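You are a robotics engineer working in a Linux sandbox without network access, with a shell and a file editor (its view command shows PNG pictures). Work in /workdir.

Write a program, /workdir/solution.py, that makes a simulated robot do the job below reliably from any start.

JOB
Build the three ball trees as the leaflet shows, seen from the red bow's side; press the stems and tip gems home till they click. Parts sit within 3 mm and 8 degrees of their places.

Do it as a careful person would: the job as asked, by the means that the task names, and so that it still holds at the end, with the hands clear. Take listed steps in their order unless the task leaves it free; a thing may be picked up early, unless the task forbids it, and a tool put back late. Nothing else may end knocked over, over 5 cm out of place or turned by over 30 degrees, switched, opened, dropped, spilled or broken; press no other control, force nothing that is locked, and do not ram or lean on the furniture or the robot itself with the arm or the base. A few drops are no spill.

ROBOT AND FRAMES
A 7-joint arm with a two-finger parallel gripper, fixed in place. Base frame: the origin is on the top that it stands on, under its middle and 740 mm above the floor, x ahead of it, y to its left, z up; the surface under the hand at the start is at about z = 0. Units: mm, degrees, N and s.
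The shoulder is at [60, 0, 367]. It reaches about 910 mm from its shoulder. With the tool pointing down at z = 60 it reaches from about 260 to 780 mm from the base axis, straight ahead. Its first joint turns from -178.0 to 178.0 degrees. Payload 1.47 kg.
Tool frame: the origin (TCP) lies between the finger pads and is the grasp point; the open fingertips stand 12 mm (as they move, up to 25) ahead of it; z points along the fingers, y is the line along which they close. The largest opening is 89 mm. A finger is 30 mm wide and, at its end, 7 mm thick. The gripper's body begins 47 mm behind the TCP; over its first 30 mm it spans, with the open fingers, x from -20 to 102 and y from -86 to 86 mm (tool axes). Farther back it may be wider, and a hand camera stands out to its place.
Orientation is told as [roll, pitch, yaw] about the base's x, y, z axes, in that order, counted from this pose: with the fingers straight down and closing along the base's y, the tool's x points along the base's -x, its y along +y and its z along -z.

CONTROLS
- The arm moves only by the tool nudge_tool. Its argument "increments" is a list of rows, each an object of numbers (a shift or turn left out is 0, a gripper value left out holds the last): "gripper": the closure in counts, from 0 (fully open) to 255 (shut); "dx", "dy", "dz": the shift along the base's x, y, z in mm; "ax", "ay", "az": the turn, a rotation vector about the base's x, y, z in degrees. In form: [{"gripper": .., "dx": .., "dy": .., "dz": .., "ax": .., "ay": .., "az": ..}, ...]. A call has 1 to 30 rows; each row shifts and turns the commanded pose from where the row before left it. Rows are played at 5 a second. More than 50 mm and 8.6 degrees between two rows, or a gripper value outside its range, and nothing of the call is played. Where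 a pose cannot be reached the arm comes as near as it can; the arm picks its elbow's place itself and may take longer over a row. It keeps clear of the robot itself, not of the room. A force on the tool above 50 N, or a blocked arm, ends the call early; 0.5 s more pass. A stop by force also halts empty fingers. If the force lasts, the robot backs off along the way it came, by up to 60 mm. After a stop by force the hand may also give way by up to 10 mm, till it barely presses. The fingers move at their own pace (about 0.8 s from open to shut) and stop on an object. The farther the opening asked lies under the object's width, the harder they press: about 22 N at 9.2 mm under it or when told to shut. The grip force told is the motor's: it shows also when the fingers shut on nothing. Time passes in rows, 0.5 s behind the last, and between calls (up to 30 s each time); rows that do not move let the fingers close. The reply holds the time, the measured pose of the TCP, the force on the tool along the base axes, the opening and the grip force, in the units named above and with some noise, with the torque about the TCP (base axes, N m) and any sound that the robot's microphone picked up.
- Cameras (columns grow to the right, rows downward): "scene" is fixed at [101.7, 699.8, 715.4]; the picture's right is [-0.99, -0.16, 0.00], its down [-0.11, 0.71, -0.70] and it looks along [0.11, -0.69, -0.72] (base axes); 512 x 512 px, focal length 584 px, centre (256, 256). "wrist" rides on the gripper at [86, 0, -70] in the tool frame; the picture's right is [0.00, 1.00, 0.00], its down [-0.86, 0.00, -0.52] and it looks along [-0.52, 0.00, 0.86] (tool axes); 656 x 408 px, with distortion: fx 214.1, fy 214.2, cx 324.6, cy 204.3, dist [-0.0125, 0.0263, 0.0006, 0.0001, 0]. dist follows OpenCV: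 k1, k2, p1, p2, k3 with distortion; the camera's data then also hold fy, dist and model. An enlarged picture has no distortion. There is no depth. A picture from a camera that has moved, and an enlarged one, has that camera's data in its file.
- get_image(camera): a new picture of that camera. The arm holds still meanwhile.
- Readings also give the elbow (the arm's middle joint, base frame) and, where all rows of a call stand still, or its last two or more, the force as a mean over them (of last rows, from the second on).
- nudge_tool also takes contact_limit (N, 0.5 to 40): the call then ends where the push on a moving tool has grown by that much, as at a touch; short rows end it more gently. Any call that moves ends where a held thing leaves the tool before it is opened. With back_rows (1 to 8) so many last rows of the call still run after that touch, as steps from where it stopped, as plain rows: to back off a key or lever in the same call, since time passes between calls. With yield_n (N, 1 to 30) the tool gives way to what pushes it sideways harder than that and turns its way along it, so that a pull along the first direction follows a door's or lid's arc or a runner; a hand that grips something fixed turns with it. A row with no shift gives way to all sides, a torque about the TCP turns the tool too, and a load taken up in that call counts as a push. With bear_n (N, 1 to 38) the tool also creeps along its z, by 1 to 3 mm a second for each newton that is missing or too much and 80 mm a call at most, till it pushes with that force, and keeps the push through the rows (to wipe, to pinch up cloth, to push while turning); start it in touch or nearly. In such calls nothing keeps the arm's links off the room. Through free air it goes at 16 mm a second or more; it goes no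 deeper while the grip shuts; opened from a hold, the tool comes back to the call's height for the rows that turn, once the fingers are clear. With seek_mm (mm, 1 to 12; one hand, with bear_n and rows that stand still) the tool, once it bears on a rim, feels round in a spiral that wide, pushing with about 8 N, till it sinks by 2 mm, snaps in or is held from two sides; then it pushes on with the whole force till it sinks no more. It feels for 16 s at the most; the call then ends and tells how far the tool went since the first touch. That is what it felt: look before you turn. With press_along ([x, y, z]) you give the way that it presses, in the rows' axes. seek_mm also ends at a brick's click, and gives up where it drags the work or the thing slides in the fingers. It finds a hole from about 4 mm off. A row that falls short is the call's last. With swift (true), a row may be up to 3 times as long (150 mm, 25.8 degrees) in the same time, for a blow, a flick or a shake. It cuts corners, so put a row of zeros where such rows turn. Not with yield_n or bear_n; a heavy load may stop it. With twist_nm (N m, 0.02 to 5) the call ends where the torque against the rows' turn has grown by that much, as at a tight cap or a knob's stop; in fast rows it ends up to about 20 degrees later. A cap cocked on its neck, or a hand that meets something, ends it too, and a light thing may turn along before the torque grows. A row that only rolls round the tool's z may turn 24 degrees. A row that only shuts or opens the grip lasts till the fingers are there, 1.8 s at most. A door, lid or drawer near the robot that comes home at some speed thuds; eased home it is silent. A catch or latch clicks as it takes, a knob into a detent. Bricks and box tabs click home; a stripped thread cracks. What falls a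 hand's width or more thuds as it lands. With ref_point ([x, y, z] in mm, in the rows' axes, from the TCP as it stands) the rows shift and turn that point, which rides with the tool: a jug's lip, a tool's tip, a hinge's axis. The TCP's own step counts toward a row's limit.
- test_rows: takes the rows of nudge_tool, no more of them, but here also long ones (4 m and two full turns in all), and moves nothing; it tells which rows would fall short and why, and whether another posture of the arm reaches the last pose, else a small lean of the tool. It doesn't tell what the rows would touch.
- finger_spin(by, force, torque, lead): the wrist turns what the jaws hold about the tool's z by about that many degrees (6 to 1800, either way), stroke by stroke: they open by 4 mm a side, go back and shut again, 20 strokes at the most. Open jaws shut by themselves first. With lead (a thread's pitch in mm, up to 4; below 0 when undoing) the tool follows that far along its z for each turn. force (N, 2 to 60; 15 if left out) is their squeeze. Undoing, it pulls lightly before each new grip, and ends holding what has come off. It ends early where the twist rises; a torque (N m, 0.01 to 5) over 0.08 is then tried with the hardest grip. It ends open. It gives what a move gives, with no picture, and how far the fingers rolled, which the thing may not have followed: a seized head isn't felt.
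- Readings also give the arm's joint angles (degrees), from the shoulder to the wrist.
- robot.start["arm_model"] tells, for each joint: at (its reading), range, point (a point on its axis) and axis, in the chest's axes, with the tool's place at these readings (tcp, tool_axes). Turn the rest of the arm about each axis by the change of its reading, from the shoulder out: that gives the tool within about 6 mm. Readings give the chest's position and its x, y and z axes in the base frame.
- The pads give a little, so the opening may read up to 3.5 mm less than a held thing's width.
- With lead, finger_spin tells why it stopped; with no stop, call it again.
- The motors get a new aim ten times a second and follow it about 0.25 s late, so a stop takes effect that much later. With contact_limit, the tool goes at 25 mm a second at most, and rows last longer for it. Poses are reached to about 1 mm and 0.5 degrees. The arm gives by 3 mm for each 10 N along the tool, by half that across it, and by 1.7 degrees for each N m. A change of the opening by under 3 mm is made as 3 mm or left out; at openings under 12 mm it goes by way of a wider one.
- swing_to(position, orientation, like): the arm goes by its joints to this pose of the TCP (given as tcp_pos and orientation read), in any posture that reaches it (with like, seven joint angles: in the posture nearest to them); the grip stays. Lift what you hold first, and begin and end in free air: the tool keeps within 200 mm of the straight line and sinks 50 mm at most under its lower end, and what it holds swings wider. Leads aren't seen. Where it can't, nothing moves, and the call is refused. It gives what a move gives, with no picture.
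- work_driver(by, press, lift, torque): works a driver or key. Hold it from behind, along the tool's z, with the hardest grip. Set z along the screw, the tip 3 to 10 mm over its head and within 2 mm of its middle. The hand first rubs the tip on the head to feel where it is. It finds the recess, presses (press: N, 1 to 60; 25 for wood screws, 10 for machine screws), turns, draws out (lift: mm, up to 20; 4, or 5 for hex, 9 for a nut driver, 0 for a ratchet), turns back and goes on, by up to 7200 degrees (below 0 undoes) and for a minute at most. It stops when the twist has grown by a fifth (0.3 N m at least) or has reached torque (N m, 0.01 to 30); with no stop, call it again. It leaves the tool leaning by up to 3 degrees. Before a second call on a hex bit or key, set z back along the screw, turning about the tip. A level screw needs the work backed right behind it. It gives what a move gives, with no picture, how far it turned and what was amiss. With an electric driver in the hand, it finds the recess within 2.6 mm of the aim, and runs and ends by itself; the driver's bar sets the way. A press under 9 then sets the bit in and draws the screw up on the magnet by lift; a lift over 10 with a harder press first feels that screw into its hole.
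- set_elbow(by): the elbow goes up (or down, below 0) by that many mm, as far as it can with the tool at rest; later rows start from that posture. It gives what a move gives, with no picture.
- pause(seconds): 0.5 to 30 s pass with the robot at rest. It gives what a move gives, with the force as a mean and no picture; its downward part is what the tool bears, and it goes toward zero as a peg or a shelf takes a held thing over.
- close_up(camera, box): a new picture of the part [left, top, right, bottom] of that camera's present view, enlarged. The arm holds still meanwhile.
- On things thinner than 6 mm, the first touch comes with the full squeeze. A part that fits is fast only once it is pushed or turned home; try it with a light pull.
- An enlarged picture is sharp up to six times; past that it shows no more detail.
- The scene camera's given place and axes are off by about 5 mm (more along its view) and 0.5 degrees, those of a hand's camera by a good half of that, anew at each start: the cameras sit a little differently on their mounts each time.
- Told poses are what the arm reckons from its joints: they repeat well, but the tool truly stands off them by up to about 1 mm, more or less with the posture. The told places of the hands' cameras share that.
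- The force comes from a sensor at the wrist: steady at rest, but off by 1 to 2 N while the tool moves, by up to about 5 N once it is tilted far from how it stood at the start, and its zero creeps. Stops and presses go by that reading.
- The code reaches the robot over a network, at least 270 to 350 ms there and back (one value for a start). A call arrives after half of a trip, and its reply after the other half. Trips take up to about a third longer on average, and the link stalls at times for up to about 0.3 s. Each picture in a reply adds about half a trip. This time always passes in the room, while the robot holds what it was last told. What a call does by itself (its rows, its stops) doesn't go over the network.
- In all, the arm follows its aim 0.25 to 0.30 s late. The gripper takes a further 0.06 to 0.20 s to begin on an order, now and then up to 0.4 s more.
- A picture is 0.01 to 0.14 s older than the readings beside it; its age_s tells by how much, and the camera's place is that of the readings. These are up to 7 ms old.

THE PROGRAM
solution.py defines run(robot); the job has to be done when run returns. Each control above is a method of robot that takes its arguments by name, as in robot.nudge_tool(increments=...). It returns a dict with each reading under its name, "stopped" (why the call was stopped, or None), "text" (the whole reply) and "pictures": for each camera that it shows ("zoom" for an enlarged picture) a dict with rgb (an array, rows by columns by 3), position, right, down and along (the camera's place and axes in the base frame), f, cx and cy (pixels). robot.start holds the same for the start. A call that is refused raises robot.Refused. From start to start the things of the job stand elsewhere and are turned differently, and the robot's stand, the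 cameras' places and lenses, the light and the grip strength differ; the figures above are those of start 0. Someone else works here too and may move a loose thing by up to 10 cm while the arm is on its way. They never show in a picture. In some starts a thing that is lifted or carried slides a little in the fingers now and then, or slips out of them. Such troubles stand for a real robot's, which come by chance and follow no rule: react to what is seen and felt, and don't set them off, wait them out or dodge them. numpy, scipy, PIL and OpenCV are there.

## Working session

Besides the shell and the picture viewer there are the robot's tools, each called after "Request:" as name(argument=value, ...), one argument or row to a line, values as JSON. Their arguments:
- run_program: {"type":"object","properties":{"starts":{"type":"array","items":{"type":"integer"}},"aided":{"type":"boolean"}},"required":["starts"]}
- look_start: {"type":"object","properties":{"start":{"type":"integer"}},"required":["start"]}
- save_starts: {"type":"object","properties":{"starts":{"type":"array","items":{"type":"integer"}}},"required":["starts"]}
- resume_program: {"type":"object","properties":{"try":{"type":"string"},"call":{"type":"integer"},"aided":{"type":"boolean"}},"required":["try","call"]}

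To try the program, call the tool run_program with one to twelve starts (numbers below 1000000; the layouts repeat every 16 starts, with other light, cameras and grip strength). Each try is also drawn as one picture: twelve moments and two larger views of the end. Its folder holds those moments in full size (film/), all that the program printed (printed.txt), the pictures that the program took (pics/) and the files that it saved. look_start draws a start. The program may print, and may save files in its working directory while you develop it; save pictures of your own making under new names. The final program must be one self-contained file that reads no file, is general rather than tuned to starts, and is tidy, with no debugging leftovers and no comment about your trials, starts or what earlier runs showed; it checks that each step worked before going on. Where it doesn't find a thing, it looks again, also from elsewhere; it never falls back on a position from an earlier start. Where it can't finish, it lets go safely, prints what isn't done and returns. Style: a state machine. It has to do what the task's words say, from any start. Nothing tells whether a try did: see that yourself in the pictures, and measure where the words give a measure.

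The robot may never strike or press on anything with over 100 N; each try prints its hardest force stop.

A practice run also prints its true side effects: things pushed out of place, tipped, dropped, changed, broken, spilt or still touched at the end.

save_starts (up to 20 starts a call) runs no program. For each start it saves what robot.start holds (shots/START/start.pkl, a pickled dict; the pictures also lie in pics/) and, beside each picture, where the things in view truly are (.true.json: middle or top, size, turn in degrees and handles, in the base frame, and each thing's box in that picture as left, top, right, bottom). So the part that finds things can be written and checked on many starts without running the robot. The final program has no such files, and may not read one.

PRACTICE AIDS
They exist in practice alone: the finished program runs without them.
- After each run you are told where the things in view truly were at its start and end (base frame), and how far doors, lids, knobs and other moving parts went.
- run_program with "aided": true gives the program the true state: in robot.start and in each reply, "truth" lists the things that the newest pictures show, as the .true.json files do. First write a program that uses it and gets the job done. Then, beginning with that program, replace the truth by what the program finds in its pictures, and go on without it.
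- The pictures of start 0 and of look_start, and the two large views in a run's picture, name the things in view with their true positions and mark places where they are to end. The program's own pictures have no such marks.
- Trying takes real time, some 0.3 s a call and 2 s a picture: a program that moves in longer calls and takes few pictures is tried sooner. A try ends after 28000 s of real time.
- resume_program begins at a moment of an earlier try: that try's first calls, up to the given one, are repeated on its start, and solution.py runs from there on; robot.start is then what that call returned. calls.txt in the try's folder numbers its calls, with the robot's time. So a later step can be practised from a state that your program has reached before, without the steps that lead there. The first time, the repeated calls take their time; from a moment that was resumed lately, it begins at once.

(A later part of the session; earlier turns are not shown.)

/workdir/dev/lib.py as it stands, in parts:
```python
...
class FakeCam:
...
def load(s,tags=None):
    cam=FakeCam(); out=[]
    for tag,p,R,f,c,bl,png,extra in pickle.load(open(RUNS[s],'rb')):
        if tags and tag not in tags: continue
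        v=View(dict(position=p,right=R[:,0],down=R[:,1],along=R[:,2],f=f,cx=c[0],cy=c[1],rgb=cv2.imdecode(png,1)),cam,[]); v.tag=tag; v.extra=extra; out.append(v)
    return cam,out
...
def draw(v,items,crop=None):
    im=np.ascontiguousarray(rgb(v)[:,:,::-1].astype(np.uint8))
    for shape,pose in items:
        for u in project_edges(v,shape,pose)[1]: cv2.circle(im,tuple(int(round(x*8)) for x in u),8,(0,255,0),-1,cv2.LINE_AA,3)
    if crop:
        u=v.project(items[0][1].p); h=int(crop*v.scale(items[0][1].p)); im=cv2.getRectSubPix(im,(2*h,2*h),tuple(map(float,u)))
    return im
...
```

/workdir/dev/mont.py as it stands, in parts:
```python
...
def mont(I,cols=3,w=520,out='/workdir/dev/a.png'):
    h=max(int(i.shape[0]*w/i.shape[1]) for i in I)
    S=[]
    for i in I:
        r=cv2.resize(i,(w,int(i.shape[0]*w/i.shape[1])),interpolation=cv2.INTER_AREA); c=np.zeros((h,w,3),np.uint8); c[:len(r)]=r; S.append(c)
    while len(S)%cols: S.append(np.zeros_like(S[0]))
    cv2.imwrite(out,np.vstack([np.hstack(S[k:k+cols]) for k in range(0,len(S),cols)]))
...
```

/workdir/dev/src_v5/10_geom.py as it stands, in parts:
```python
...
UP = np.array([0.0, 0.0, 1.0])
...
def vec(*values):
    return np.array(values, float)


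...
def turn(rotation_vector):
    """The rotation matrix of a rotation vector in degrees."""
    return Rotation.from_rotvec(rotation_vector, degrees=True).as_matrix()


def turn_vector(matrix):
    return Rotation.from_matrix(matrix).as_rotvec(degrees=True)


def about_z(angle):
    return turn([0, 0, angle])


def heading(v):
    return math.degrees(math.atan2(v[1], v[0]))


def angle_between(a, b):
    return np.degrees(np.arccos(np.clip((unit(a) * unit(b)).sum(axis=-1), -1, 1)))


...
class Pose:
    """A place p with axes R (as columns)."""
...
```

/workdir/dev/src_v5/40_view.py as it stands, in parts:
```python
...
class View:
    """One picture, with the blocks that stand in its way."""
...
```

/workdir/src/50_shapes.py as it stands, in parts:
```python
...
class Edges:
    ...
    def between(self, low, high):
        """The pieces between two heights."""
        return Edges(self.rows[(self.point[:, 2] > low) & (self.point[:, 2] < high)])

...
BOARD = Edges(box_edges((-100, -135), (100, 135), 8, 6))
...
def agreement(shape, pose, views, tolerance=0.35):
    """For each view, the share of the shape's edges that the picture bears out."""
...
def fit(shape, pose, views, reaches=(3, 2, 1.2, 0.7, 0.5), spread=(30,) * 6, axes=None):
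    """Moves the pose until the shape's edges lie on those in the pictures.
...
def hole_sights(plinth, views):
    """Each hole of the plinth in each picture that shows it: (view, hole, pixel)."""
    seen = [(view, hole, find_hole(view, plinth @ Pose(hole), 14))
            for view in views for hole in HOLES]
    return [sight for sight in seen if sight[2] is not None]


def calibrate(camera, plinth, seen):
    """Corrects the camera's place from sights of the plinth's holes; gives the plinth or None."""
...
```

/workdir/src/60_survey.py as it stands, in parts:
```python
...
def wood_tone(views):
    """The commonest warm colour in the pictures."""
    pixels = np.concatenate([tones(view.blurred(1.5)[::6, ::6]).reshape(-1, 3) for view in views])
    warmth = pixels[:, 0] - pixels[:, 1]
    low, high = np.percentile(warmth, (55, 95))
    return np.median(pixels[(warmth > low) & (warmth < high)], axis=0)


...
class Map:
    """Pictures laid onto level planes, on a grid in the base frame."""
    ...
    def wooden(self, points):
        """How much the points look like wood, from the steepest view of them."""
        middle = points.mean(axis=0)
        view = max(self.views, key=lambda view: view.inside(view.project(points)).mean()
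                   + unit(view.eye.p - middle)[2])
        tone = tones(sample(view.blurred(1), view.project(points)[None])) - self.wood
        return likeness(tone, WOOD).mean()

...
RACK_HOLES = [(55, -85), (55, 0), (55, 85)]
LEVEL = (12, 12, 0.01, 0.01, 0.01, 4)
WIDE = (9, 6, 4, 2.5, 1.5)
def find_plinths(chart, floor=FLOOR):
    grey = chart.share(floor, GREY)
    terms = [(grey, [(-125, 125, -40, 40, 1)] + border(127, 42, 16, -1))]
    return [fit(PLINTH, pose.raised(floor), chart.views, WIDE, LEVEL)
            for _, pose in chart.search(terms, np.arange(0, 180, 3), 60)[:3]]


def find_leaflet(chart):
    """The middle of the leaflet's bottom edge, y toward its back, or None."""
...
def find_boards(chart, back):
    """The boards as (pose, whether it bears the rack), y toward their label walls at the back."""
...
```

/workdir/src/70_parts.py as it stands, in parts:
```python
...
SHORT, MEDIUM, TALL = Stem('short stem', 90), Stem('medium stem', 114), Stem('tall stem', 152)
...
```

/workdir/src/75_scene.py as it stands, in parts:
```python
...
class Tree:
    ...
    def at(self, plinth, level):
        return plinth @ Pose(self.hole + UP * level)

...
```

Request:
run_program(
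  starts=[2002,3012,4007,5000,6009,7002],
)

```text
start 2002: the program ran to its end; ended at 916 s after 488 calls; force stops 0; side effects: none; picture: runs/025_start2002/film.png
truly, at the start (base frame, mm): tree plinth middle [300.0, 148.0, 23.0], turned -105.0 degrees; trunk sleeve middle [213.0, 577.0, 20.0], turned -132.0 degrees; drilled white ball middle [318.0, -170.0, 27.0], turned -90.0 degrees; trunk sleeve middle [360.0, 571.0, 20.0], turned 69.0 degrees; drilled silver ball middle [202.0, 17.0, 26.0], turned -53.0 degrees; spacer bead middle [345.0, -108.0, 7.0], turned -32.0 degrees; drilled white ball middle [277.0, -241.0, 27.0], turned -117.0 degrees; trunk sleeve middle [403.0, 495.0, 20.0], turned -90.0 degrees; drilled silver ball middle [272.0, -473.0, 26.0], turned 46.0 degrees; spacer bead middle [407.0, -328.0, 15.0], turned -178.0 degrees; short stem middle [233.0, 435.0, 53.0], turned -90.0 degrees; tip gem middle [192.0, 450.0, 21.0], turned -171.0 degrees; tall stem middle [318.0, 435.0, 84.0], turned -90.0 degrees; tip gem middle [271.0, 364.0, 12.0], turned -3.0 degrees; medium stem middle [403.0, 435.0, 65.0], turned -90.0 degrees; tip gem middle [337.0, 394.0, 21.0], turned 30.0 degrees
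truly, at the end (base frame, mm): tree plinth middle [300.0, 148.0, 23.0], turned -105.0 degrees; trunk sleeve middle [303.0, 147.0, 54.0], turned -172.0 degrees; drilled white ball middle [324.0, 226.0, 85.0], turned -25.0 degrees; trunk sleeve middle [281.0, 68.0, 54.0], turned 86.0 degrees; drilled silver ball middle [281.0, 67.0, 90.0], turned -147.0 degrees; spacer bead middle [281.0, 67.0, 121.0], turned 75.0 degrees; drilled white ball middle [302.0, 147.0, 146.0], turned -70.0 degrees; trunk sleeve middle [324.0, 226.0, 54.0], turned -99.0 degrees; drilled silver ball middle [302.0, 148.0, 90.0], turned -48.0 degrees; spacer bead middle [303.0, 147.0, 121.0], turned -111.0 degrees; tip gem middle [324.0, 226.0, 117.0], turned -115.0 degrees; tip gem middle [303.0, 147.0, 179.0], turned 51.0 degrees; tip gem middle [281.0, 68.0, 142.0], turned -41.0 degrees; leaflet middle [549.0, 145.0, 133.0], turned -86.0 degrees; ball board middle [318.0, -230.0, 18.0], turned -90.0 degrees
left tree: done
middle tree: done
right tree: done

start 3012: the program ran to its end; ended at 850 s after 483 calls; force stops 0; side effects: none; picture: runs/025_start3012/film.png
truly, at the start (base frame, mm): tree plinth middle [292.0, 93.0, 23.0], turned -59.0 degrees; trunk sleeve middle [202.0, 465.0, 20.0], turned -90.0 degrees; drilled white ball middle [186.0, -446.0, 19.0], turned -15.0 degrees; trunk sleeve middle [391.0, 342.0, 20.0], turned 146.0 degrees; drilled silver ball middle [302.0, -282.0, 32.0], turned 1.0 degrees; spacer bead middle [360.0, -225.0, 15.0], turned 123.0 degrees; drilled white ball middle [353.0, -491.0, 21.0], turned 56.0 degrees; trunk sleeve middle [417.0, 430.0, 20.0], turned -136.0 degrees; drilled silver ball middle [264.0,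 -358.0, 32.0], turned -109.0 degrees; spacer bead middle [304.0, -175.0, 12.0], turned -72.0 degrees; short stem middle [233.0, 385.0, 53.0], turned -90.0 degrees; tip gem middle [92.0, 512.0, 13.0], turned 68.0 degrees; tall stem middle [318.0, 385.0, 84.0], turned -90.0 degrees; tip gem middle [263.0, 444.0, 21.0], turned 177.0 degrees; medium stem middle [403.0, 385.0, 65.0], turned -90.0 degrees; tip gem middle [359.0, 431.0, 21.0], turned -23.0 degrees
truly, at the end (base frame, mm): tree plinth middle [292.0, 93.0, 23.0], turned -59.0 degrees; trunk sleeve middle [252.0, 164.0, 54.0], turned -120.0 degrees; drilled white ball middle [295.0, 95.0, 146.0], turned 72.0 degrees; trunk sleeve middle [295.0, 95.0, 54.0], turned -110.0 degrees; drilled silver ball middle [337.0, 25.0, 90.0], turned 56.0 degrees; spacer bead middle [294.0, 95.0, 121.0], turned 174.0 degrees; drilled white ball middle [252.0, 165.0, 85.0], turned -147.0 degrees; trunk sleeve middle [337.0, 25.0, 54.0], turned 113.0 degrees; drilled silver ball middle [295.0, 94.0, 90.0], turned -4.0 degrees; spacer bead middle [337.0, 24.0, 121.0], turned 13.0 degrees; tip gem middle [252.0, 165.0, 117.0], turned 30.0 degrees; tip gem middle [295.0, 95.0, 179.0], turned 107.0 degrees; tip gem middle [337.0, 25.0, 142.0], turned -122.0 degrees; leaflet middle [574.0, 92.0, 133.0], turned -93.0 degrees; stem board middle [318.0, 440.0, 18.0], turned -90.0 degrees
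left tree: done
middle tree: done
right tree: done

start 4007: the program ran to its end; ended at 917 s after 504 calls; force stops 0; side effects: none; picture: runs/025_start4007/film.png
truly, at the start (base frame, mm): tree plinth middle [316.0, 68.0, 23.0], turned -87.0 degrees; trunk sleeve middle [101.0, 564.0, 12.0], turned 28.0 degrees; drilled white ball middle [426.0, -315.0, 27.0], turned 13.0 degrees; trunk sleeve middle [275.0, 484.0, 20.0], turned 167.0 degrees; drilled silver ball middle [236.0, -227.0, 32.0], turned -65.0 degrees; spacer bead middle [207.0, -164.0, 15.0], turned 170.0 degrees; trunk sleeve middle [265.0, 361.0, 12.0], turned 5.0 degrees; drilled silver ball middle [352.0, -95.0, 26.0], turned 176.0 degrees; spacer bead middle [317.0, -338.0, 11.0], turned 71.0 degrees; short stem middle [233.0, 435.0, 53.0], turned -90.0 degrees; tip gem middle [126.0, 470.0, 13.0], turned -75.0 degrees; tall stem middle [318.0, 435.0, 84.0], turned -90.0 degrees; tip gem middle [253.0, 566.0, 21.0], turned -2.0 degrees; medium stem middle [403.0, 435.0, 65.0], turned -90.0 degrees; tip gem middle [428.0, 574.0, 21.0], turned -5.0 degrees; leaflet middle [573.0, 173.0, 133.0], turned -91.0 degrees
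truly, at the end (base frame, mm): tree plinth middle [316.0, 68.0, 23.0], turned -87.0 degrees; trunk sleeve middle [320.0, 67.0, 54.0], turned -28.0 degrees; drilled white ball middle [315.0, 150.0, 85.0], turned -136.0 degrees; trunk sleeve middle [316.0, 150.0, 54.0], turned 129.0 degrees; drilled silver ball middle [320.0, 68.0, 90.0], turned 11.0 degrees; spacer bead middle [319.0, 68.0, 121.0], turned -171.0 degrees; drilled white ball middle [320.0, 68.0, 146.0], turned 33.0 degrees; trunk sleeve middle [323.0, -14.0, 54.0], turned 94.0 degrees; drilled silver ball middle [324.0, -14.0, 90.0], turned 117.0 degrees; spacer bead middle [323.0, -14.0, 121.0], turned 138.0 degrees; tip gem middle [316.0, 150.0, 117.0], turned -131.0 degrees; tall stem middle [319.0, 68.0, 98.0], turned -148.0 degrees; tip gem middle [319.0, 68.0, 179.0], turned -76.0 degrees; tip gem middle [323.0, -14.0, 142.0], turned -177.0 degrees; ball board middle [318.0, -230.0, 18.0], turned -90.0 degrees; leaflet middle [573.0, 173.0, 133.0], turned -91.0 degrees
pick: the fingers did not close on the spacer bead
inspect: no spacer bead is to be made out where one was seen
left tree: done
middle tree: done
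right tree: done

start 5000: the program ran to its end; ended at 927 s after 479 calls; force stops 0; side effects: none; picture: runs/025_start5000/film.png
truly, at the start (base frame, mm): tree plinth middle [253.0, 165.0, 23.0], turned -97.0 degrees; trunk sleeve middle [12.0, 456.0, 12.0], turned 19.0 degrees; drilled white ball middle [247.0, -72.0, 19.0], turned 92.0 degrees; trunk sleeve middle [287.0, 522.0, 20.0], turned 88.0 degrees; drilled silver ball middle [183.0, -203.0, 32.0], turned -54.0 degrees; spacer bead middle [365.0, -249.0, 15.0], turned -173.0 degrees; drilled white ball middle [333.0, -53.0, 19.0], turned 82.0 degrees; trunk sleeve middle [326.0, 445.0, 20.0], turned 97.0 degrees; drilled silver ball middle [262.0, -281.0, 32.0], turned 34.0 degrees; spacer bead middle [326.0, -207.0, 15.0], turned 128.0 degrees; short stem middle [183.0, 485.0, 53.0], turned -90.0 degrees; tip gem middle [145.0, 606.0, 21.0], turned 88.0 degrees; tall stem middle [268.0, 485.0, 84.0], turned -90.0 degrees; tip gem middle [307.0, 582.0, 21.0], turned -10.0 degrees; medium stem middle [353.0, 485.0, 65.0], turned -90.0 degrees; tip gem middle [372.0, 626.0, 21.0], turned -73.0 degrees
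truly, at the end (base frame, mm): tree plinth middle [253.0, 165.0, 23.0], turned -96.0 degrees; trunk sleeve middle [265.0, 245.0, 54.0], turned -41.0 degrees; drilled white ball middle [265.0, 246.0, 85.0], turned 140.0 degrees; trunk sleeve middle [247.0, 83.0, 54.0], turned 27.0 degrees; drilled silver ball middle [256.0, 164.0, 90.0], turned 48.0 degrees; spacer bead middle [257.0, 165.0, 121.0], turned -122.0 degrees; drilled white ball middle [257.0, 164.0, 146.0], turned 146.0 degrees; trunk sleeve middle [257.0, 165.0, 54.0], turned -142.0 degrees; drilled silver ball middle [247.0, 83.0, 90.0], turned 154.0 degrees; spacer bead middle [247.0, 82.0, 121.0], turned -164.0 degrees; tip gem middle [266.0, 246.0, 117.0], turned 64.0 degrees; tip gem middle [256.0, 164.0, 179.0], turned -45.0 degrees; tip gem middle [247.0, 83.0, 142.0], turned 141.0 degrees; leaflet middle [491.0, 198.0, 133.0], turned -90.0 degrees; stem board middle [268.0, 540.0, 18.0], turned -90.0 degrees
left tree: done
middle tree: done
right tree: done

start 6009: the program ran to its end; ended at 910 s after 534 calls; force stops 0; side effects: none; picture: runs/025_start6009/film.png
truly, at the start (base frame, mm): tree plinth middle [278.0, 131.0, 23.0], turned 119.0 degrees; trunk sleeve middle [107.0, 449.0, 12.0], turned -91.0 degrees; drilled white ball middle [247.0, -225.0, 27.0], turned 86.0 degrees; trunk sleeve middle [159.0, 589.0, 20.0], turned -45.0 degrees; drilled silver ball middle [179.0, -198.0, 32.0], turned -83.0 degrees; spacer bead middle [250.0, -160.0, 15.0], turned 91.0 degrees; drilled white ball middle [167.0, -308.0, 27.0], turned 5.0 degrees; trunk sleeve middle [214.0, 400.0, 20.0], turned -63.0 degrees; drilled silver ball middle [298.0, -333.0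, 32.0], turned -71.0 degrees; spacer bead middle [324.0, -241.0, 15.0], turned -4.0 degrees; short stem middle [183.0, 435.0, 53.0], turned -90.0 degrees; tip gem middle [120.0, 506.0, 14.0], turned 97.0 degrees; tall stem middle [268.0, 435.0, 84.0], turned -90.0 degrees; tip gem middle [200.0, 543.0, 21.0], turned -5.0 degrees; medium stem middle [353.0, 435.0, 65.0], turned -90.0 degrees; tip gem middle [274.0, 580.0, 21.0], turned -173.0 degrees
truly, at the end (base frame, mm): tree plinth middle [278.0, 131.0, 23.0], turned 119.0 degrees; trunk sleeve middle [236.0, 201.0, 54.0], turned -104.0 degrees; drilled white ball middle [247.0, -225.0, 27.0], turned 86.0 degrees; trunk sleeve middle [314.0, 57.0, 54.0], turned -105.0 degrees; drilled silver ball middle [235.0, 201.0, 90.0], turned 14.0 degrees; spacer bead middle [250.0, -160.0, 15.0], turned 91.0 degrees; drilled white ball middle [314.0, 57.0, 85.0], turned 128.0 degrees; trunk sleeve middle [216.0, 400.0, 20.0], turned -63.0 degrees; drilled silver ball middle [298.0, -333.0, 32.0], turned -71.0 degrees; spacer bead middle [236.0, 201.0, 121.0], turned 78.0 degrees; tip gem middle [315.0, 58.0, 117.0], turned -45.0 degrees; tall stem middle [276.0, 433.0, 84.0], turned -92.0 degrees; tip gem middle [201.0, 542.0, 21.0], turned -5.0 degrees; tip gem middle [236.0, 201.0, 142.0], turned 170.0 degrees; leaflet middle [509.0, 141.0, 133.0], turned -92.0 degrees; stem board middle [270.0, 490.0, 18.0], turned -90.0 degrees
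inspect: no short stem is to be made out where one was seen
inspect: no short stem is to be made out where one was seen
inspect: no short stem is to be made out where one was seen
pick: the short stem has moved
pick: the medium stem has moved
inspect: no tall stem is to be made out where one was seen
inspect: no tall stem is to be made out where one was seen
prepare: there is no way to grip the tall stem
inspect: no tall stem is to be made out where one was seen
inspect: no tall stem is to be made out where one was seen
inspect: no tall stem is to be made out where one was seen
prepare: there is no way to grip the tall stem
inspect: no tall stem is to be made out where one was seen
left tree: done
middle tree: the tall stem is not on; the trunk sleeve is not on; the silver ball is not on; the spacer bead is not on; the white ball is not on; the teal gem is not on
right tree: done

start 7002: the program ran to its end; ended at 1032 s after 549 calls; force stops 0; side effects: none; picture: runs/025_start7002/film.png
truly, at the start (base frame, mm): tree plinth middle [247.0, 175.0, 23.0], turned 116.0 degrees; trunk sleeve middle [49.0, 457.0, 12.0], turned -69.0 degrees; drilled white ball middle [284.0, -193.0, 27.0], turned 87.0 degrees; trunk sleeve middle [260.0, 556.0, 20.0], turned -21.0 degrees; drilled silver ball middle [238.0, -91.0, 32.0], turned 82.0 degrees; spacer bead middle [351.0, -120.0, 15.0], turned -170.0 degrees; drilled white ball middle [297.0, -261.0, 27.0], turned 13.0 degrees; trunk sleeve middle [211.0, 411.0, 12.0], turned -4.0 degrees; drilled silver ball middle [379.0, -435.0, 26.0], turned 103.0 degrees; spacer bead middle [409.0, -86.0, 15.0], turned 42.0 degrees; short stem middle [233.0, 485.0, 53.0], turned -90.0 degrees;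 tip gem middle [161.0, 552.0, 13.0], turned -10.0 degrees; tall stem middle [318.0, 485.0, 84.0], turned -90.0 degrees; tip gem middle [384.0, 542.0, 21.0], turned -23.0 degrees; medium stem middle [403.0, 485.0, 65.0], turned -90.0 degrees; tip gem middle [256.0, 626.0, 21.0], turned -65.0 degrees
truly, at the end (base frame, mm): tree plinth middle [246.0, 174.0, 23.0], turned 116.0 degrees; trunk sleeve middle [244.0, 173.0, 54.0], turned -124.0 degrees; drilled white ball middle [243.0, 173.0, 146.0], turned 168.0 degrees; trunk sleeve middle [279.0, 99.0, 54.0], turned -27.0 degrees; drilled silver ball middle [243.0, 172.0, 90.0], turned -162.0 degrees; spacer bead middle [207.0, 246.0, 121.0], turned -38.0 degrees; drilled white ball middle [279.0, 99.0, 85.0], turned 83.0 degrees; trunk sleeve middle [207.0, 246.0, 54.0], turned 84.0 degrees; drilled silver ball middle [208.0, 246.0, 90.0], turned -123.0 degrees; spacer bead middle [243.0, 173.0, 121.0], turned 104.0 degrees; tip gem middle [280.0, 99.0, 117.0], turned -133.0 degrees; tall stem middle [244.0, 173.0, 98.0], turned -118.0 degrees; tip gem middle [244.0, 173.0, 179.0], turned -43.0 degrees; tip gem middle [207.0, 247.0, 142.0], turned -96.0 degrees; stem board middle [318.0, 540.0, 18.0], turned -90.0 degrees
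pick: the fingers did not close on the spacer bead
inspect: no spacer bead is to be made out where one was seen
pick: the part has left the fingers
pick: the part has left the fingers
left tree: done
middle tree: done
right tree: done
```

View /workdir/runs/025_start6009/film.png

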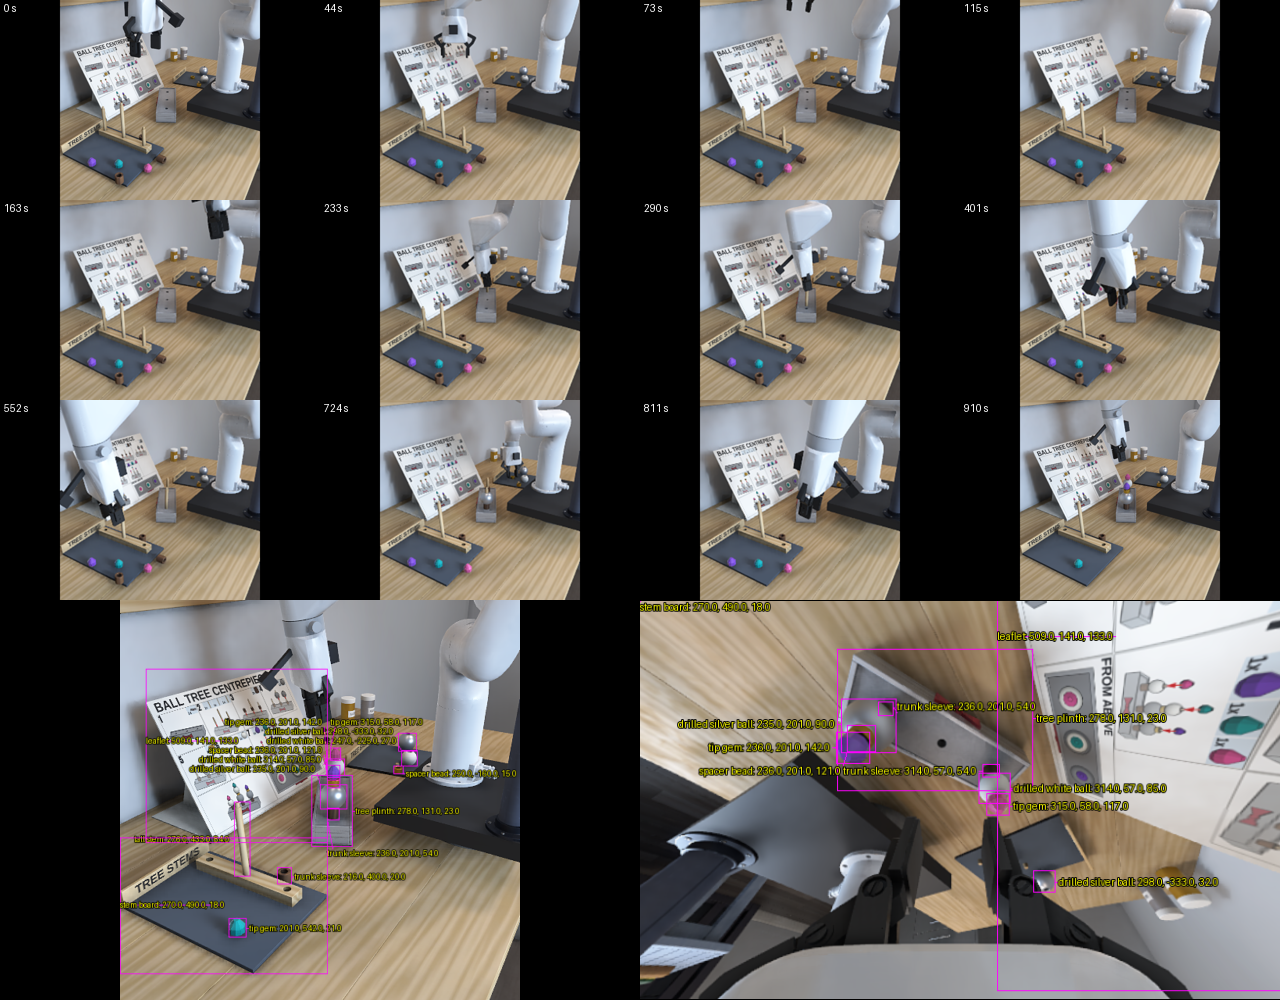

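```bash
cd /workdir; ls runs/025_start6009 runs/025_start6009/pics | head -70; head -120 runs/025_start6009/calls.txt | cut -c1-150; cat dev/tap.py
```

```text
runs/025_start6009:
calls.txt
film
film.png
pics
printed.txt
solution.py

runs/025_start6009/pics:
000_scene.json
000_scene.png
000_wrist.json
000_wrist.png
003_zoom.json
003_zoom.png
005_zoom.json
005_zoom.png
008_zoom.json
008_zoom.png
010_zoom.json
010_zoom.png
012_zoom.json
012_zoom.png
015_zoom.json
015_zoom.png
017_zoom.json
017_zoom.png
019_zoom.json
019_zoom.png
022_zoom.json
022_zoom.png
024_zoom.json
024_zoom.png
026_zoom.json
026_zoom.png
029_zoom.json
029_zoom.png
032_zoom.json
032_zoom.png
034_zoom.json
034_zoom.png
037_zoom.json
037_zoom.png
039_zoom.json
039_zoom.png
042_zoom.json
042_zoom.png
044_zoom.json
044_zoom.png
047_zoom.json
047_zoom.png
049_zoom.json
049_zoom.png
051_zoom.json
051_zoom.png
054_zoom.json
054_zoom.png
056_zoom.json
056_zoom.png
058_zoom.json
058_zoom.png
061_zoom.json
061_zoom.png
063_zoom.json
063_zoom.png
066_zoom.json
066_zoom.png
068_zoom.json
068_zoom.png
070_zoom.json
1 1.1 s nudge_tool
2 2.7 s swing_to
3 3.0 s close_up
4 4.6 s swing_to
5 4.9 s close_up
6 7.2 s swing_to
7 7.5 s close_up
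8 9.1 s swing_to
9 9.4 s close_up
10 11.0 s swing_to
11 11.3 s close_up
12 13.1 s swing_to
13 13.4 s close_up
14 15.1 s swing_to
15 15.4 s close_up
16 17.7 s swing_to
17 18.0 s close_up
18 19.5 s swing_to
19 19.9 s close_up
20 21.4 s swing_to
21 21.7 s close_up
22 23.3 s swing_to
23 23.6 s close_up
24 28.9 s swing_to
25 29.3 s close_up
26 34.1 s swing_to
27 34.4 s close_up
28 38.7 s swing_to
29 39.0 s close_up
30 43.9 s swing_to
31 44.1 s close_up
32 47.0 s swing_to
33 47.3 s close_up
34 52.9 s swing_to
35 53.2 s close_up
36 57.2 s swing_to
37 57.5 s close_up
38 60.5 s swing_to
39 60.8 s close_up
40 63.0 s swing_to
41 63.3 s close_up
42 64.9 s swing_to
43 65.2 s close_up
44 66.7 s swing_to
45 67.0 s close_up
46 69.4 s swing_to
47 69.7 s close_up
48 71.3 s swing_to
49 71.6 s close_up
50 73.4 s swing_to
51 73.7 s close_up
52 76.0 s swing_to
53 76.3 s close_up
54 78.6 s swing_to
55 78.9 s close_up
56 80.5 s swing_to
57 80.8 s close_up
58 82.4 s swing_to
59 82.7 s close_up
60 85.0 s swing_to
61 85.3 s close_up
62 91.6 s swing_to
63 93.6 s swing_to
64 95.7 s swing_to
65 96.0 s close_up
66 98.6 s swing_to
67 98.9 s close_up
68 103.2 s swing_to
69 106.3 s swing_to
70 108.7 s swing_to
71 109.1 s close_up
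72 111.0 s swing_to
73 111.3 s close_up
74 115.1 s swing_to
75 115.4 s close_up
76 118.7 s swing_to
77 119.0 s close_up
78 121.7 s swing_to
79 122.1 s close_up
80 124.8 s swing_to
81 125.2 s close_up
82 129.8 s swing_to
83 130.1 s close_up
84 132.1 s swing_to
85 132.4 s close_up
86 137.3 s swing_to
87 137.6 s close_up
88 140.9 s swing_to
89 141.2 s close_up
90 143.4 s swing_to
91 143.7 s close_up
92 145.4 s swing_to
93 145.7 s close_up
94 147.4 s swing_to
95 147.7 s close_up
96 150.0 s swing_to
97 150.3 s close_up
98 151.9 s swing_to
99 152.2 s close_up
100 154.6 s swing_to
101 154.9 s close_up
102 156.6 s swing_to
103 156.9 s close_up
104 158.5 s swing_to
105 158.8 s close_up
106 160.5 s swing_to
107 160.8 s close_up
108 163.2 s swing_to
109 163.5 s close_up
110 169.5 s swing_to
111 169.8 s close_up
112 172.8 s swing_to
113 173.1 s close_up
114 176.8 s nudge_tool
115 179.2 s swing_to
116 184.8 s nudge_tool
117 185.1 s close_up
118 186.7 s nudge_tool
119 188.5 s swing_to
120 188.8 s close_up


# ---- dev only
import pickle, time, sys, traceback
np.set_printoptions(precision=2, suppress=True, linewidth=200, legacy='1.25')
INJECT = {}
_log, _B = [], []
def _callers(n=5):
    f, names = sys._getframe(2), []
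    while f and len(names) < n: names.append(f.f_code.co_name); f = f.f_back
    return [x for x in names if not x.startswith(('_', '<'))]
def _wrap(owner, name, after):
    fn = owner[name] if isinstance(owner, dict) else getattr(owner, name)
    def _w(*a, **k):
        r = fn(*a, **k); after(r, *a, **k); return r
    _w.__name__ = name
    if isinstance(owner, dict): owner[name] = _w
    else: setattr(owner, name, _w)
def _spill(v):
    return cv2.imencode('.jpg', (np.exp(v.image.log) - 13.5).astype(np.uint8), [cv2.IMWRITE_JPEG_QUALITY, 98, cv2.IMWRITE_JPEG_SAMPLING_FACTOR, cv2.IMWRITE_JPEG_SAMPLING_FACTOR_444])[1]
def _keep(v, self, low, high):
    tag = next((n for n in _callers(9) if n not in ('frame', 'look', 'looks', 'sweep')), '?'); b = _B[0]
    _log.append((tag, v.told.p, v.told.R, v.f, v.centre, None, _spill(v), dict(
        tool=(self.arm.pose.p, self.arm.pose.R), opening=self.arm.opening, corr=(self.correction.p, self.correction.R),
        kind=b.kind and b.kind.name, part=b.part and (b.part.pose.p, b.part.pose.R), hold=b.hold and (b.hold.p, b.hold.R),
        plinth=b.scene.plinth and (b.scene.plinth.p, b.scene.plinth.R), tree=b.tree and (b.tree.name, b.tree.built, b.tree.hole), wood=b.scene.wood,
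        built=[t.built for t in b.scene.trees])))
    print(f'    [{len(_log) - 1} {tag}]')
_wrap(Camera, 'take', _keep)
def _hear(_, self, r):
    self.clock = r['clock']
    if r.get('heard') and r['heard'] != 'snap': print('HEARD', r['heard'])
    if r['stopped'] and 'as much as was asked' not in r['stopped']: print('STOP', r['stopped'], r['tcp_pos'], r['opening'])
_wrap(Arm, 'read', _hear)
def _nudged(_, self, steps, **o):
    c = _callers(9); b = _B[0]
    if 'lower' in c or 'press' in c:
        print('    low', [x for x in c if x in ('rub', 'feel', 'push')], b.hold and round(b.tree.mouth() - b.held_at()[2], 1), self.force, bool(self.stopped), self.clicked)
_wrap(Arm, 'nudge', _nudged)
_wrap(globals(), 'best_fit', lambda r, shape, g, *a, **k: print('  fit', _callers()[0], r[0].p - g[0].p, round(r[1], 2)))
_wrap(Kind, 'locate', lambda r, *a: print('  located', r[0].p, angle_between(r[0].axis, UP).round(), round(r[1], 2), round(r[2], 2)))
_wrap(Planner, 'pick', lambda r, *a: print('  plan', r and (round(r[0].cost, 1), r[1].p, round(math.degrees(math.atan2(r[1].axis[0], -r[1].axis[2]))), 'slant', round(angle_between(r[0].goal.axis, -UP)), r[2])))
_wrap(Scene, 'take_stock', lambda r, s, k, c: print('  stock', k.name, [p.pose.p.round() for p in s.parts if p.kind is k]))
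_wrap(Scene, 'spot_stem', lambda r, s, k, *a: print('  stock', k.name, [(p.pose.p.round(), round(p.likelihood, 2)) for p in s.parts if p.kind is k]))
_wrap(Scene, 'put_plinth', lambda r, s, p: print('  plinth', p.p, round(heading(p.R[:, 0]), 1), _B[0].camera.correction.p))
_wrap(Tree, 'sight', lambda r, t, *a: print('  sight', r, t.hole))
_wrap(Builder, 'go_above', lambda r, b, *a: print('  way', r, b.way and (round(b.way.cost, 1), b.way.drop)))
_see = Builder.see_hold
def _see_hold(self, view, guesses):
    h = self.hold; _see(self, view, guesses)
    print('  hold', self.hold.p - h.p, turn_vector(self.hold.R @ h.R.T), round(self.kind.support(self.arm.pose @ self.hold, [view]), 2), self.arm.opening)
Builder.see_hold = _see_hold
def _dump(b):
    P = lambda x: x and (x.p, x.R); s = b.scene
    return dict(plinth=P(s.plinth), leaflet=P(s.leaflet), boards=[(x.p, x.R, r) for x, r in s.boards], parts=[(p.kind.name, p.pose.p, p.pose.R) for p in s.parts],
                built=[t.built for t in s.trees], q=b.arm.q, pose=P(b.arm.pose), hold=P(b.hold), opening=b.arm.opening, tree=b.tree and b.tree.name, pics=len(_log))
_states = []
def _state(name):
    fn = getattr(Builder, name)
    def _w(self):
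        if name == 'choose' and self.scene.next_step(): t, k = self.scene.next_step(); print('---', k.name, t.name, round(self.arm.clock))
        if name in ('recover', 'lose', 'search', 'find_plinth', 'set_aside', 'give_up') or name == 'press' and not self.arm.clicked and self.edges_to_press: print('>', name, len(_log))
        _states.append((name, _dump(self)))
        key = (name, self.kind and self.kind.name)
        if INJECT.get(key): INJECT[key].pop(0)(self)
        try: return fn(self)
        except Setback: raise
        except Exception: print('BUG', traceback.format_exc()[-700:]); raise
    _w.__name__ = name; setattr(Builder, name, _w)
for _n in 'survey calibrate take_stock choose inspect prepare pick carry hover aim lower check press recover lose search find_plinth set_aside give_up review finish'.split(): _state(_n)
def run(robot):
    t0, out = time.time(), sys.stdout; sys.stdout = open('full.txt', 'w', 1); _B.append(Builder(robot))
    try: _B[0].run()
    finally:
        sys.stdout.close(); sys.stdout = out; pickle.dump(_log, open('log.pkl', 'wb')); pickle.dump(_states, open('states.pkl', 'wb'))
        L = [l[:150] for l in open('full.txt') if not l.startswith((' ', '---')) and not l.endswith('tree: done\n')]
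        print(len(L), "lines", [t.built for t in _B[0].scene.trees], 'real', round(time.time() - t0), 'cpu', round(time.process_time()), 'MB', __import__('resource').getrusage(0).ru_maxrss // 1024)
```

```bash
cd /workdir; cat dev/lib.py; cat dev/mont.py; cat runs/025_start6009/pics/003_zoom.json; ls runs/025_start6009/pics/*.png | wc -l; ls runs/025_start6009/pics/*.png | head -32 | xargs -n1 basename | tr '\n' ' '
```

```text
import glob,pickle,json,time
exec(''.join(open(f).read() for f in sorted(glob.glob('/workdir/src/*.py'))))
np.set_printoptions(precision=2,suppress=True,linewidth=170)
def start(s): return pickle.load(open(f'/workdir/shots/{s}/start.pkl','rb'))
def truth(s):
    T={}
    for c in ('scene','wrist'):
        for t in json.load(open(f'/workdir/shots/{s}/pics/000_{c}.true.json'))['things']: T[(t['name'],tuple(t['centre']))]=t
    return list(T.values())
class FakeCam:
    def __init__(s): s.correction=Pose([0,0,0])
RUNS={int(f.split('start')[1].split('/')[0]):f for f in sorted(glob.glob('/workdir/runs/00[89]_start*/log.pkl'))}
def load(s,tags=None):
    cam=FakeCam(); out=[]
    for tag,p,R,f,c,bl,png,extra in pickle.load(open(RUNS[s],'rb')):
        if tags and tag not in tags: continue
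        v=View(dict(position=p,right=R[:,0],down=R[:,1],along=R[:,2],f=f,cx=c[0],cy=c[1],rgb=cv2.imdecode(png,1)),cam,[]); v.tag=tag; v.extra=extra; out.append(v)
    return cam,out
def rgb(v): return np.exp(v.image.log)-13.5
def draw(v,items,crop=None):
    im=np.ascontiguousarray(rgb(v)[:,:,::-1].astype(np.uint8))
    for shape,pose in items:
        for u in project_edges(v,shape,pose)[1]: cv2.circle(im,tuple(int(round(x*8)) for x in u),8,(0,255,0),-1,cv2.LINE_AA,3)
    if crop:
        u=v.project(items[0][1].p); h=int(crop*v.scale(items[0][1].p)); im=cv2.getRectSubPix(im,(2*h,2*h),tuple(map(float,u)))
    return im
from mont import mont
def loadcal(s,tags=None):
    cam,V=load(s); P=[v for v in V if v.tag=='plinth']; t=P[0].extra
    G=Pose(np.r_[t['centre'][:2],FLOOR],about_z(t['yaw']))@Pose([0,3,0])
    Q=calibrate(cam,G,P)
    return cam,Q,[v for v in V if not tags or v.tag in tags]
def bgr(v): return np.ascontiguousarray(rgb(v)[:,:,::-1].astype(np.uint8))
def crop(v,p,r,size=None):
    u=v.project(p); h=int(r*v.scale(p)); im=cv2.getRectSubPix(bgr(v),(2*h,2*h),tuple(map(float,u)))
    return im if size is None else cv2.resize(im,(size,size))
def mosaic(V,z,step=2.,centre=(330,0),half=(760,480)):
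    F=Pose([*centre,z],about_z(90))
    x,y=(np.arange(-h,h+step/2,step) for h in half); g=F.at(np.stack(np.meshgrid(-x,y,[0.]),-1)[:,:,0])
    acc=np.zeros(g.shape[:2]+(3,),np.float32); best=np.zeros(g.shape[:2])
    for v in V:
        uv=v.project(g); w=v.inside(uv)*unit(v.eye.p-g)[...,2]
        m=w>best; acc[m]=sample(rgb(v),uv)[m]; best[m]=w[m]
    return acc[:,:,::-1].astype(np.uint8)
KINDS={k.name:k for k in LEAFLET_STEPS}
def runlog(d):
    d=glob.glob(f'/workdir/runs/{d}*')[0] if not d.startswith('/') else d
    out=[]
    for tag,p,R,f,c,_,png,e in pickle.load(open(d+'/log.pkl','rb')):
        cam=FakeCam(); cam.correction=Pose(*e['corr']); tool=Pose(*e['tool'])
        v=View(dict(position=p,right=R[:,0],down=R[:,1],along=R[:,2],f=f,cx=c[0],cy=c[1],rgb=cv2.imdecode(png,1)),cam,finger_blocks(tool,e['opening']))
        v.tag,v.e,v.tool,v.kind,v.wood=tag,e,tool,KINDS.get(e['kind']),e['wood']
        for k in ('part','hold','plinth'): setattr(v,k,e[k] and Pose(*e[k]))
        out.append(v)
    return out
import sys,cv2,glob,numpy as np
def mont(I,cols=3,w=520,out='/workdir/dev/a.png'):
    h=max(int(i.shape[0]*w/i.shape[1]) for i in I)
    S=[]
    for i in I:
        r=cv2.resize(i,(w,int(i.shape[0]*w/i.shape[1])),interpolation=cv2.INTER_AREA); c=np.zeros((h,w,3),np.uint8); c[:len(r)]=r; S.append(c)
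    while len(S)%cols: S.append(np.zeros_like(S[0]))
    cv2.imwrite(out,np.vstack([np.hstack(S[k:k+cols]) for k in range(0,len(S),cols)]))
if __name__=='__main__':
    mont([cv2.imread(f) for f in sys.argv[3:]],int(sys.argv[1]),int(sys.argv[2]))
{"position": [-62.4, 324.0, 490.9], "right": [-0.1734, 0.9849, -0.0035], "down": [0.9458, 0.1675, 0.2784], "along": [0.2748, 0.0449, -0.9605], "f": 411.0, "cx": 239.4, "cy": 363.5, "age_s": 0.021}192
000_scene.png 000_wrist.png 003_zoom.png 005_zoom.png 008_zoom.png 010_zoom.png 012_zoom.png 015_zoom.png 017_zoom.png 019_zoom.png 022_zoom.png 024_zoom.png 026_zoom.png 029_zoom.png 032_zoom.png 034_zoom.png 037_zoom.png 039_zoom.png 042_zoom.png 044_zoom.png 047_zoom.png 049_zoom.png 051_zoom.png 054_zoom.png 056_zoom.png 058_zoom.png 061_zoom.png 063_zoom.png 066_zoom.png 068_zoom.png 070_zoom.png 073_zoom.png 
```

```bash
cd /workdir/dev; cat >> lib.py <<'EOF'
def picsof(d):
    """Views from the pics folder of a try (no tap needed)."""
    cam=FakeCam(); out=[]
    for f in sorted(glob.glob(f'/workdir/runs/{d}/pics/*_zoom.png')):
        j=json.load(open(f[:-3]+'json')); j['rgb']=cv2.imread(f)[:,:,::-1]; out.append(View(j,cam,[]))
    return cam,out
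EOF
cat > t.py <<'EOF'
from lib import *
cam,V=picsof('025_start6009'); O=V[:11]
wood=wood_tone(O); print(wood)
mid=vec(260,0); half=vec(590,850)
chart=Map(O,wood,mid-half,mid+half,4)
L=find_leaflet(chart); print('leaflet',L.p,heading(L.R[:,1]))
B=find_boards(chart,L.R[:,1])
rack = [(55, y, 30) for y in range(-100, 101, 10)]
for b,r in B: print(b.p,heading(b.R[:,0]),r,chart.wooden(b.at(rack)))
G=find_plinths(chart); print([(g.p,heading(g.R[:,0])) for g in G])
s=hole_sights(G[0],V[11:17]); P=calibrate(cam,G[0],s); print(len(s),P and P.p,cam.correction.p,turn_vector(cam.correction.R))
B=[(fit(BOARD,b,O,WIDE,LEVEL),r) for b,r in B]
for b,r in B: print(b.p,heading(b.R[:,0]),r,agreement(BOARD,b,O,1).round(2))
mont([draw(v,[(BOARD,b) for b,_ in B]) for v in V[:4]+V[17:22]],3,520)
EOF
timeout 300 python t.py
```

```text
[ 0.1  -0.22  5.04]
leaflet [409.54 147.92  -0.  ] -2.064649767957515
[ 273.74 -241.69   -0.  ] -83.16589314327541 False 0.0012344955522256315
[264.74 487.34  -0.  ] -89.53982768235373 True 0.9028897261436357
[(array([271.89, 132.09,  43.  ]), 119.53780371382895), (array([ 735.41, -111.27,   43.  ]), 18.071858900709756), (array([-225.11,  662.09,   43.  ]), 26.620165958884726)]
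18 [276.29 129.58  43.65] [ 1.95  3.67 -3.25] [-0.08  0.32 -0.24]
[ 271.75 -246.73    0.  ] -83.38000077769617 False [0.   0.   0.   0.   0.   0.56 0.71 0.58 0.73 0.8  0.84]
[263.42 489.32   0.  ] -90.06752738891261 True [0.   0.39 0.48 0.76 0.94 0.   0.   0.   0.   0.   0.  ]
```

View /workdir/dev/a.png

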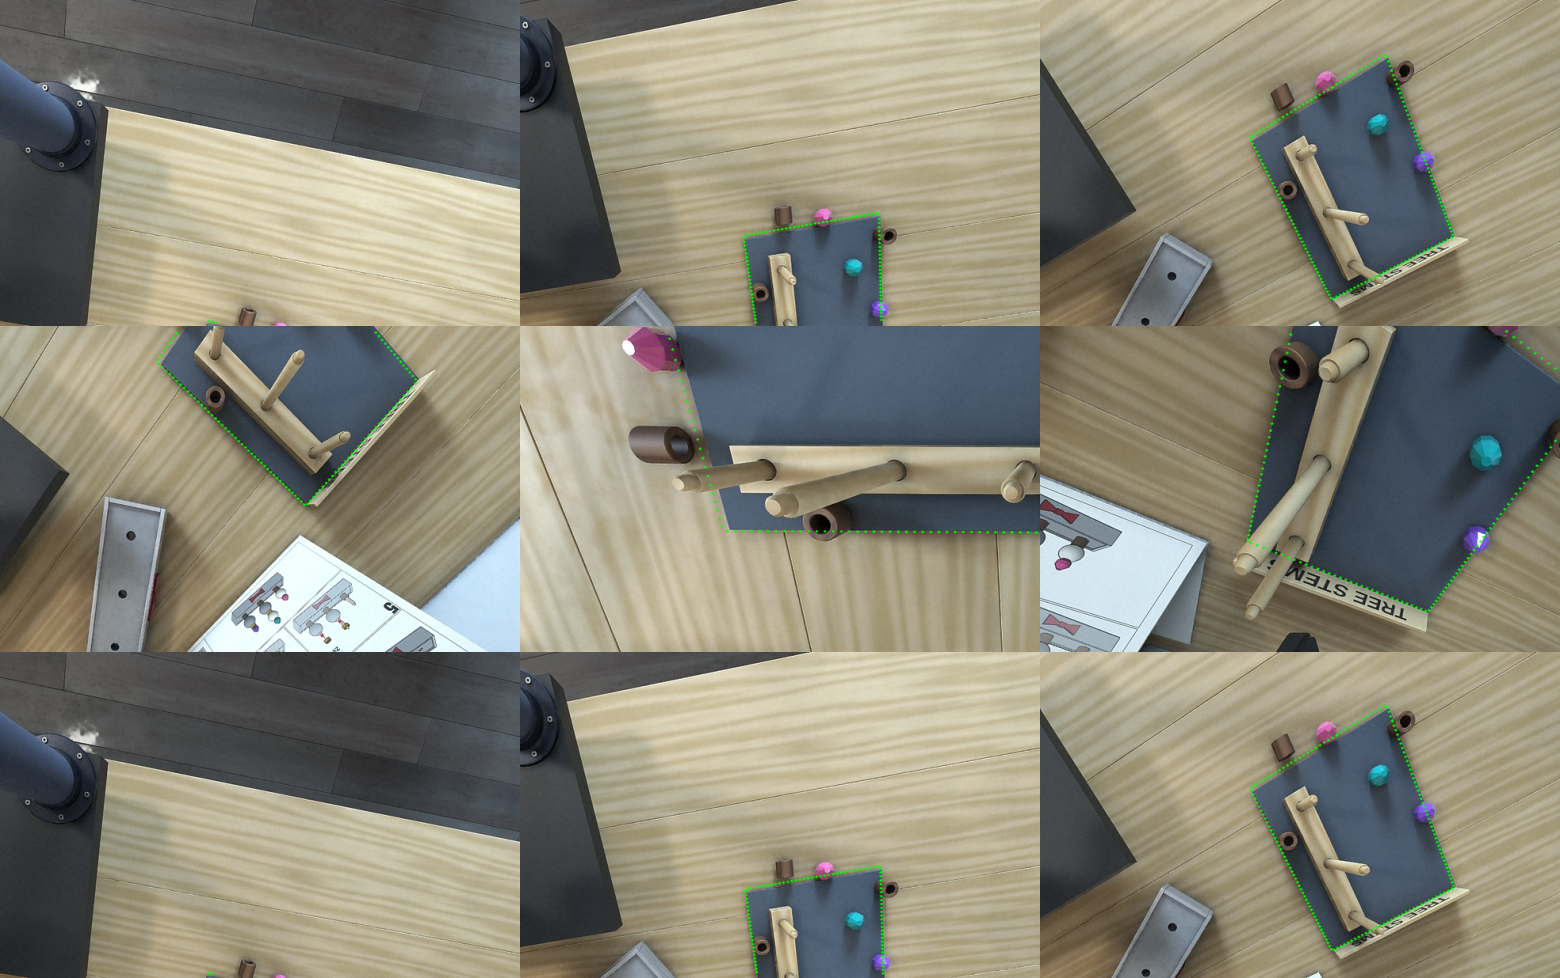

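```bash
cd /workdir/dev; cat > t.py <<'EOF'
from lib import *
cam,V=picsof('025_start6009'); O=V[:11]
cam.correction=Pose([1.95,3.67,-3.25],turn([-0.08,0.32,-0.24]))
for name,b in (('fit',Pose([263.42,489.32,0],about_z(-90.07))),('true',Pose([268,490,0],about_z(-90)))):
    feet=np.array([b.at((x,y,1.65+8)) for x,y in RACK_HOLES]); views=V[17:19]; items=[]
    for kind,foot in zip((SHORT,TALL,MEDIUM),feet):
        bare = kind.shape.between(22 - kind.height / 2, kind.height)
        p=fit(bare, Pose(foot - kind.ends[0]), views, spread=(4, 4, 0.3, 2, 2, 0.01))
        print(name,kind.name,p.p,angle_between(p.axis,UP),agreement(kind.head,p,views),agreement(bare,p,views)); items.append((bare,p))
    if name=='fit': I=[draw(v,items) for v in views]
    else: I+=[draw(v,items) for v in views]
mont(I,2,780)
EOF
timeout 300 python t.py
```

```text
fit short stem [179.56 434.62  54.65] 0.6518783406211601 [0.17 0.33] [0.5  0.26]
fit tall stem [266.88 434.58  85.64] 1.0137897226551644 [0.2  0.25] [0.6  0.27]
fit medium stem [349.65 435.31  66.68] 0.6044295048571412 [0.23 0.35] [0.24 0.46]
true short stem [183.73 435.31  54.74] 0.35089569406968857 [0.58 0.53] [0.69 0.59]
true tall stem [267.66 434.79  85.75] 1.1668034469487751 [0.68 0.46] [0.8  0.55]
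true medium stem [353.76 434.89  66.68] 0.03561069094974696 [0.78 0.39] [0.75 0.6 ]
```

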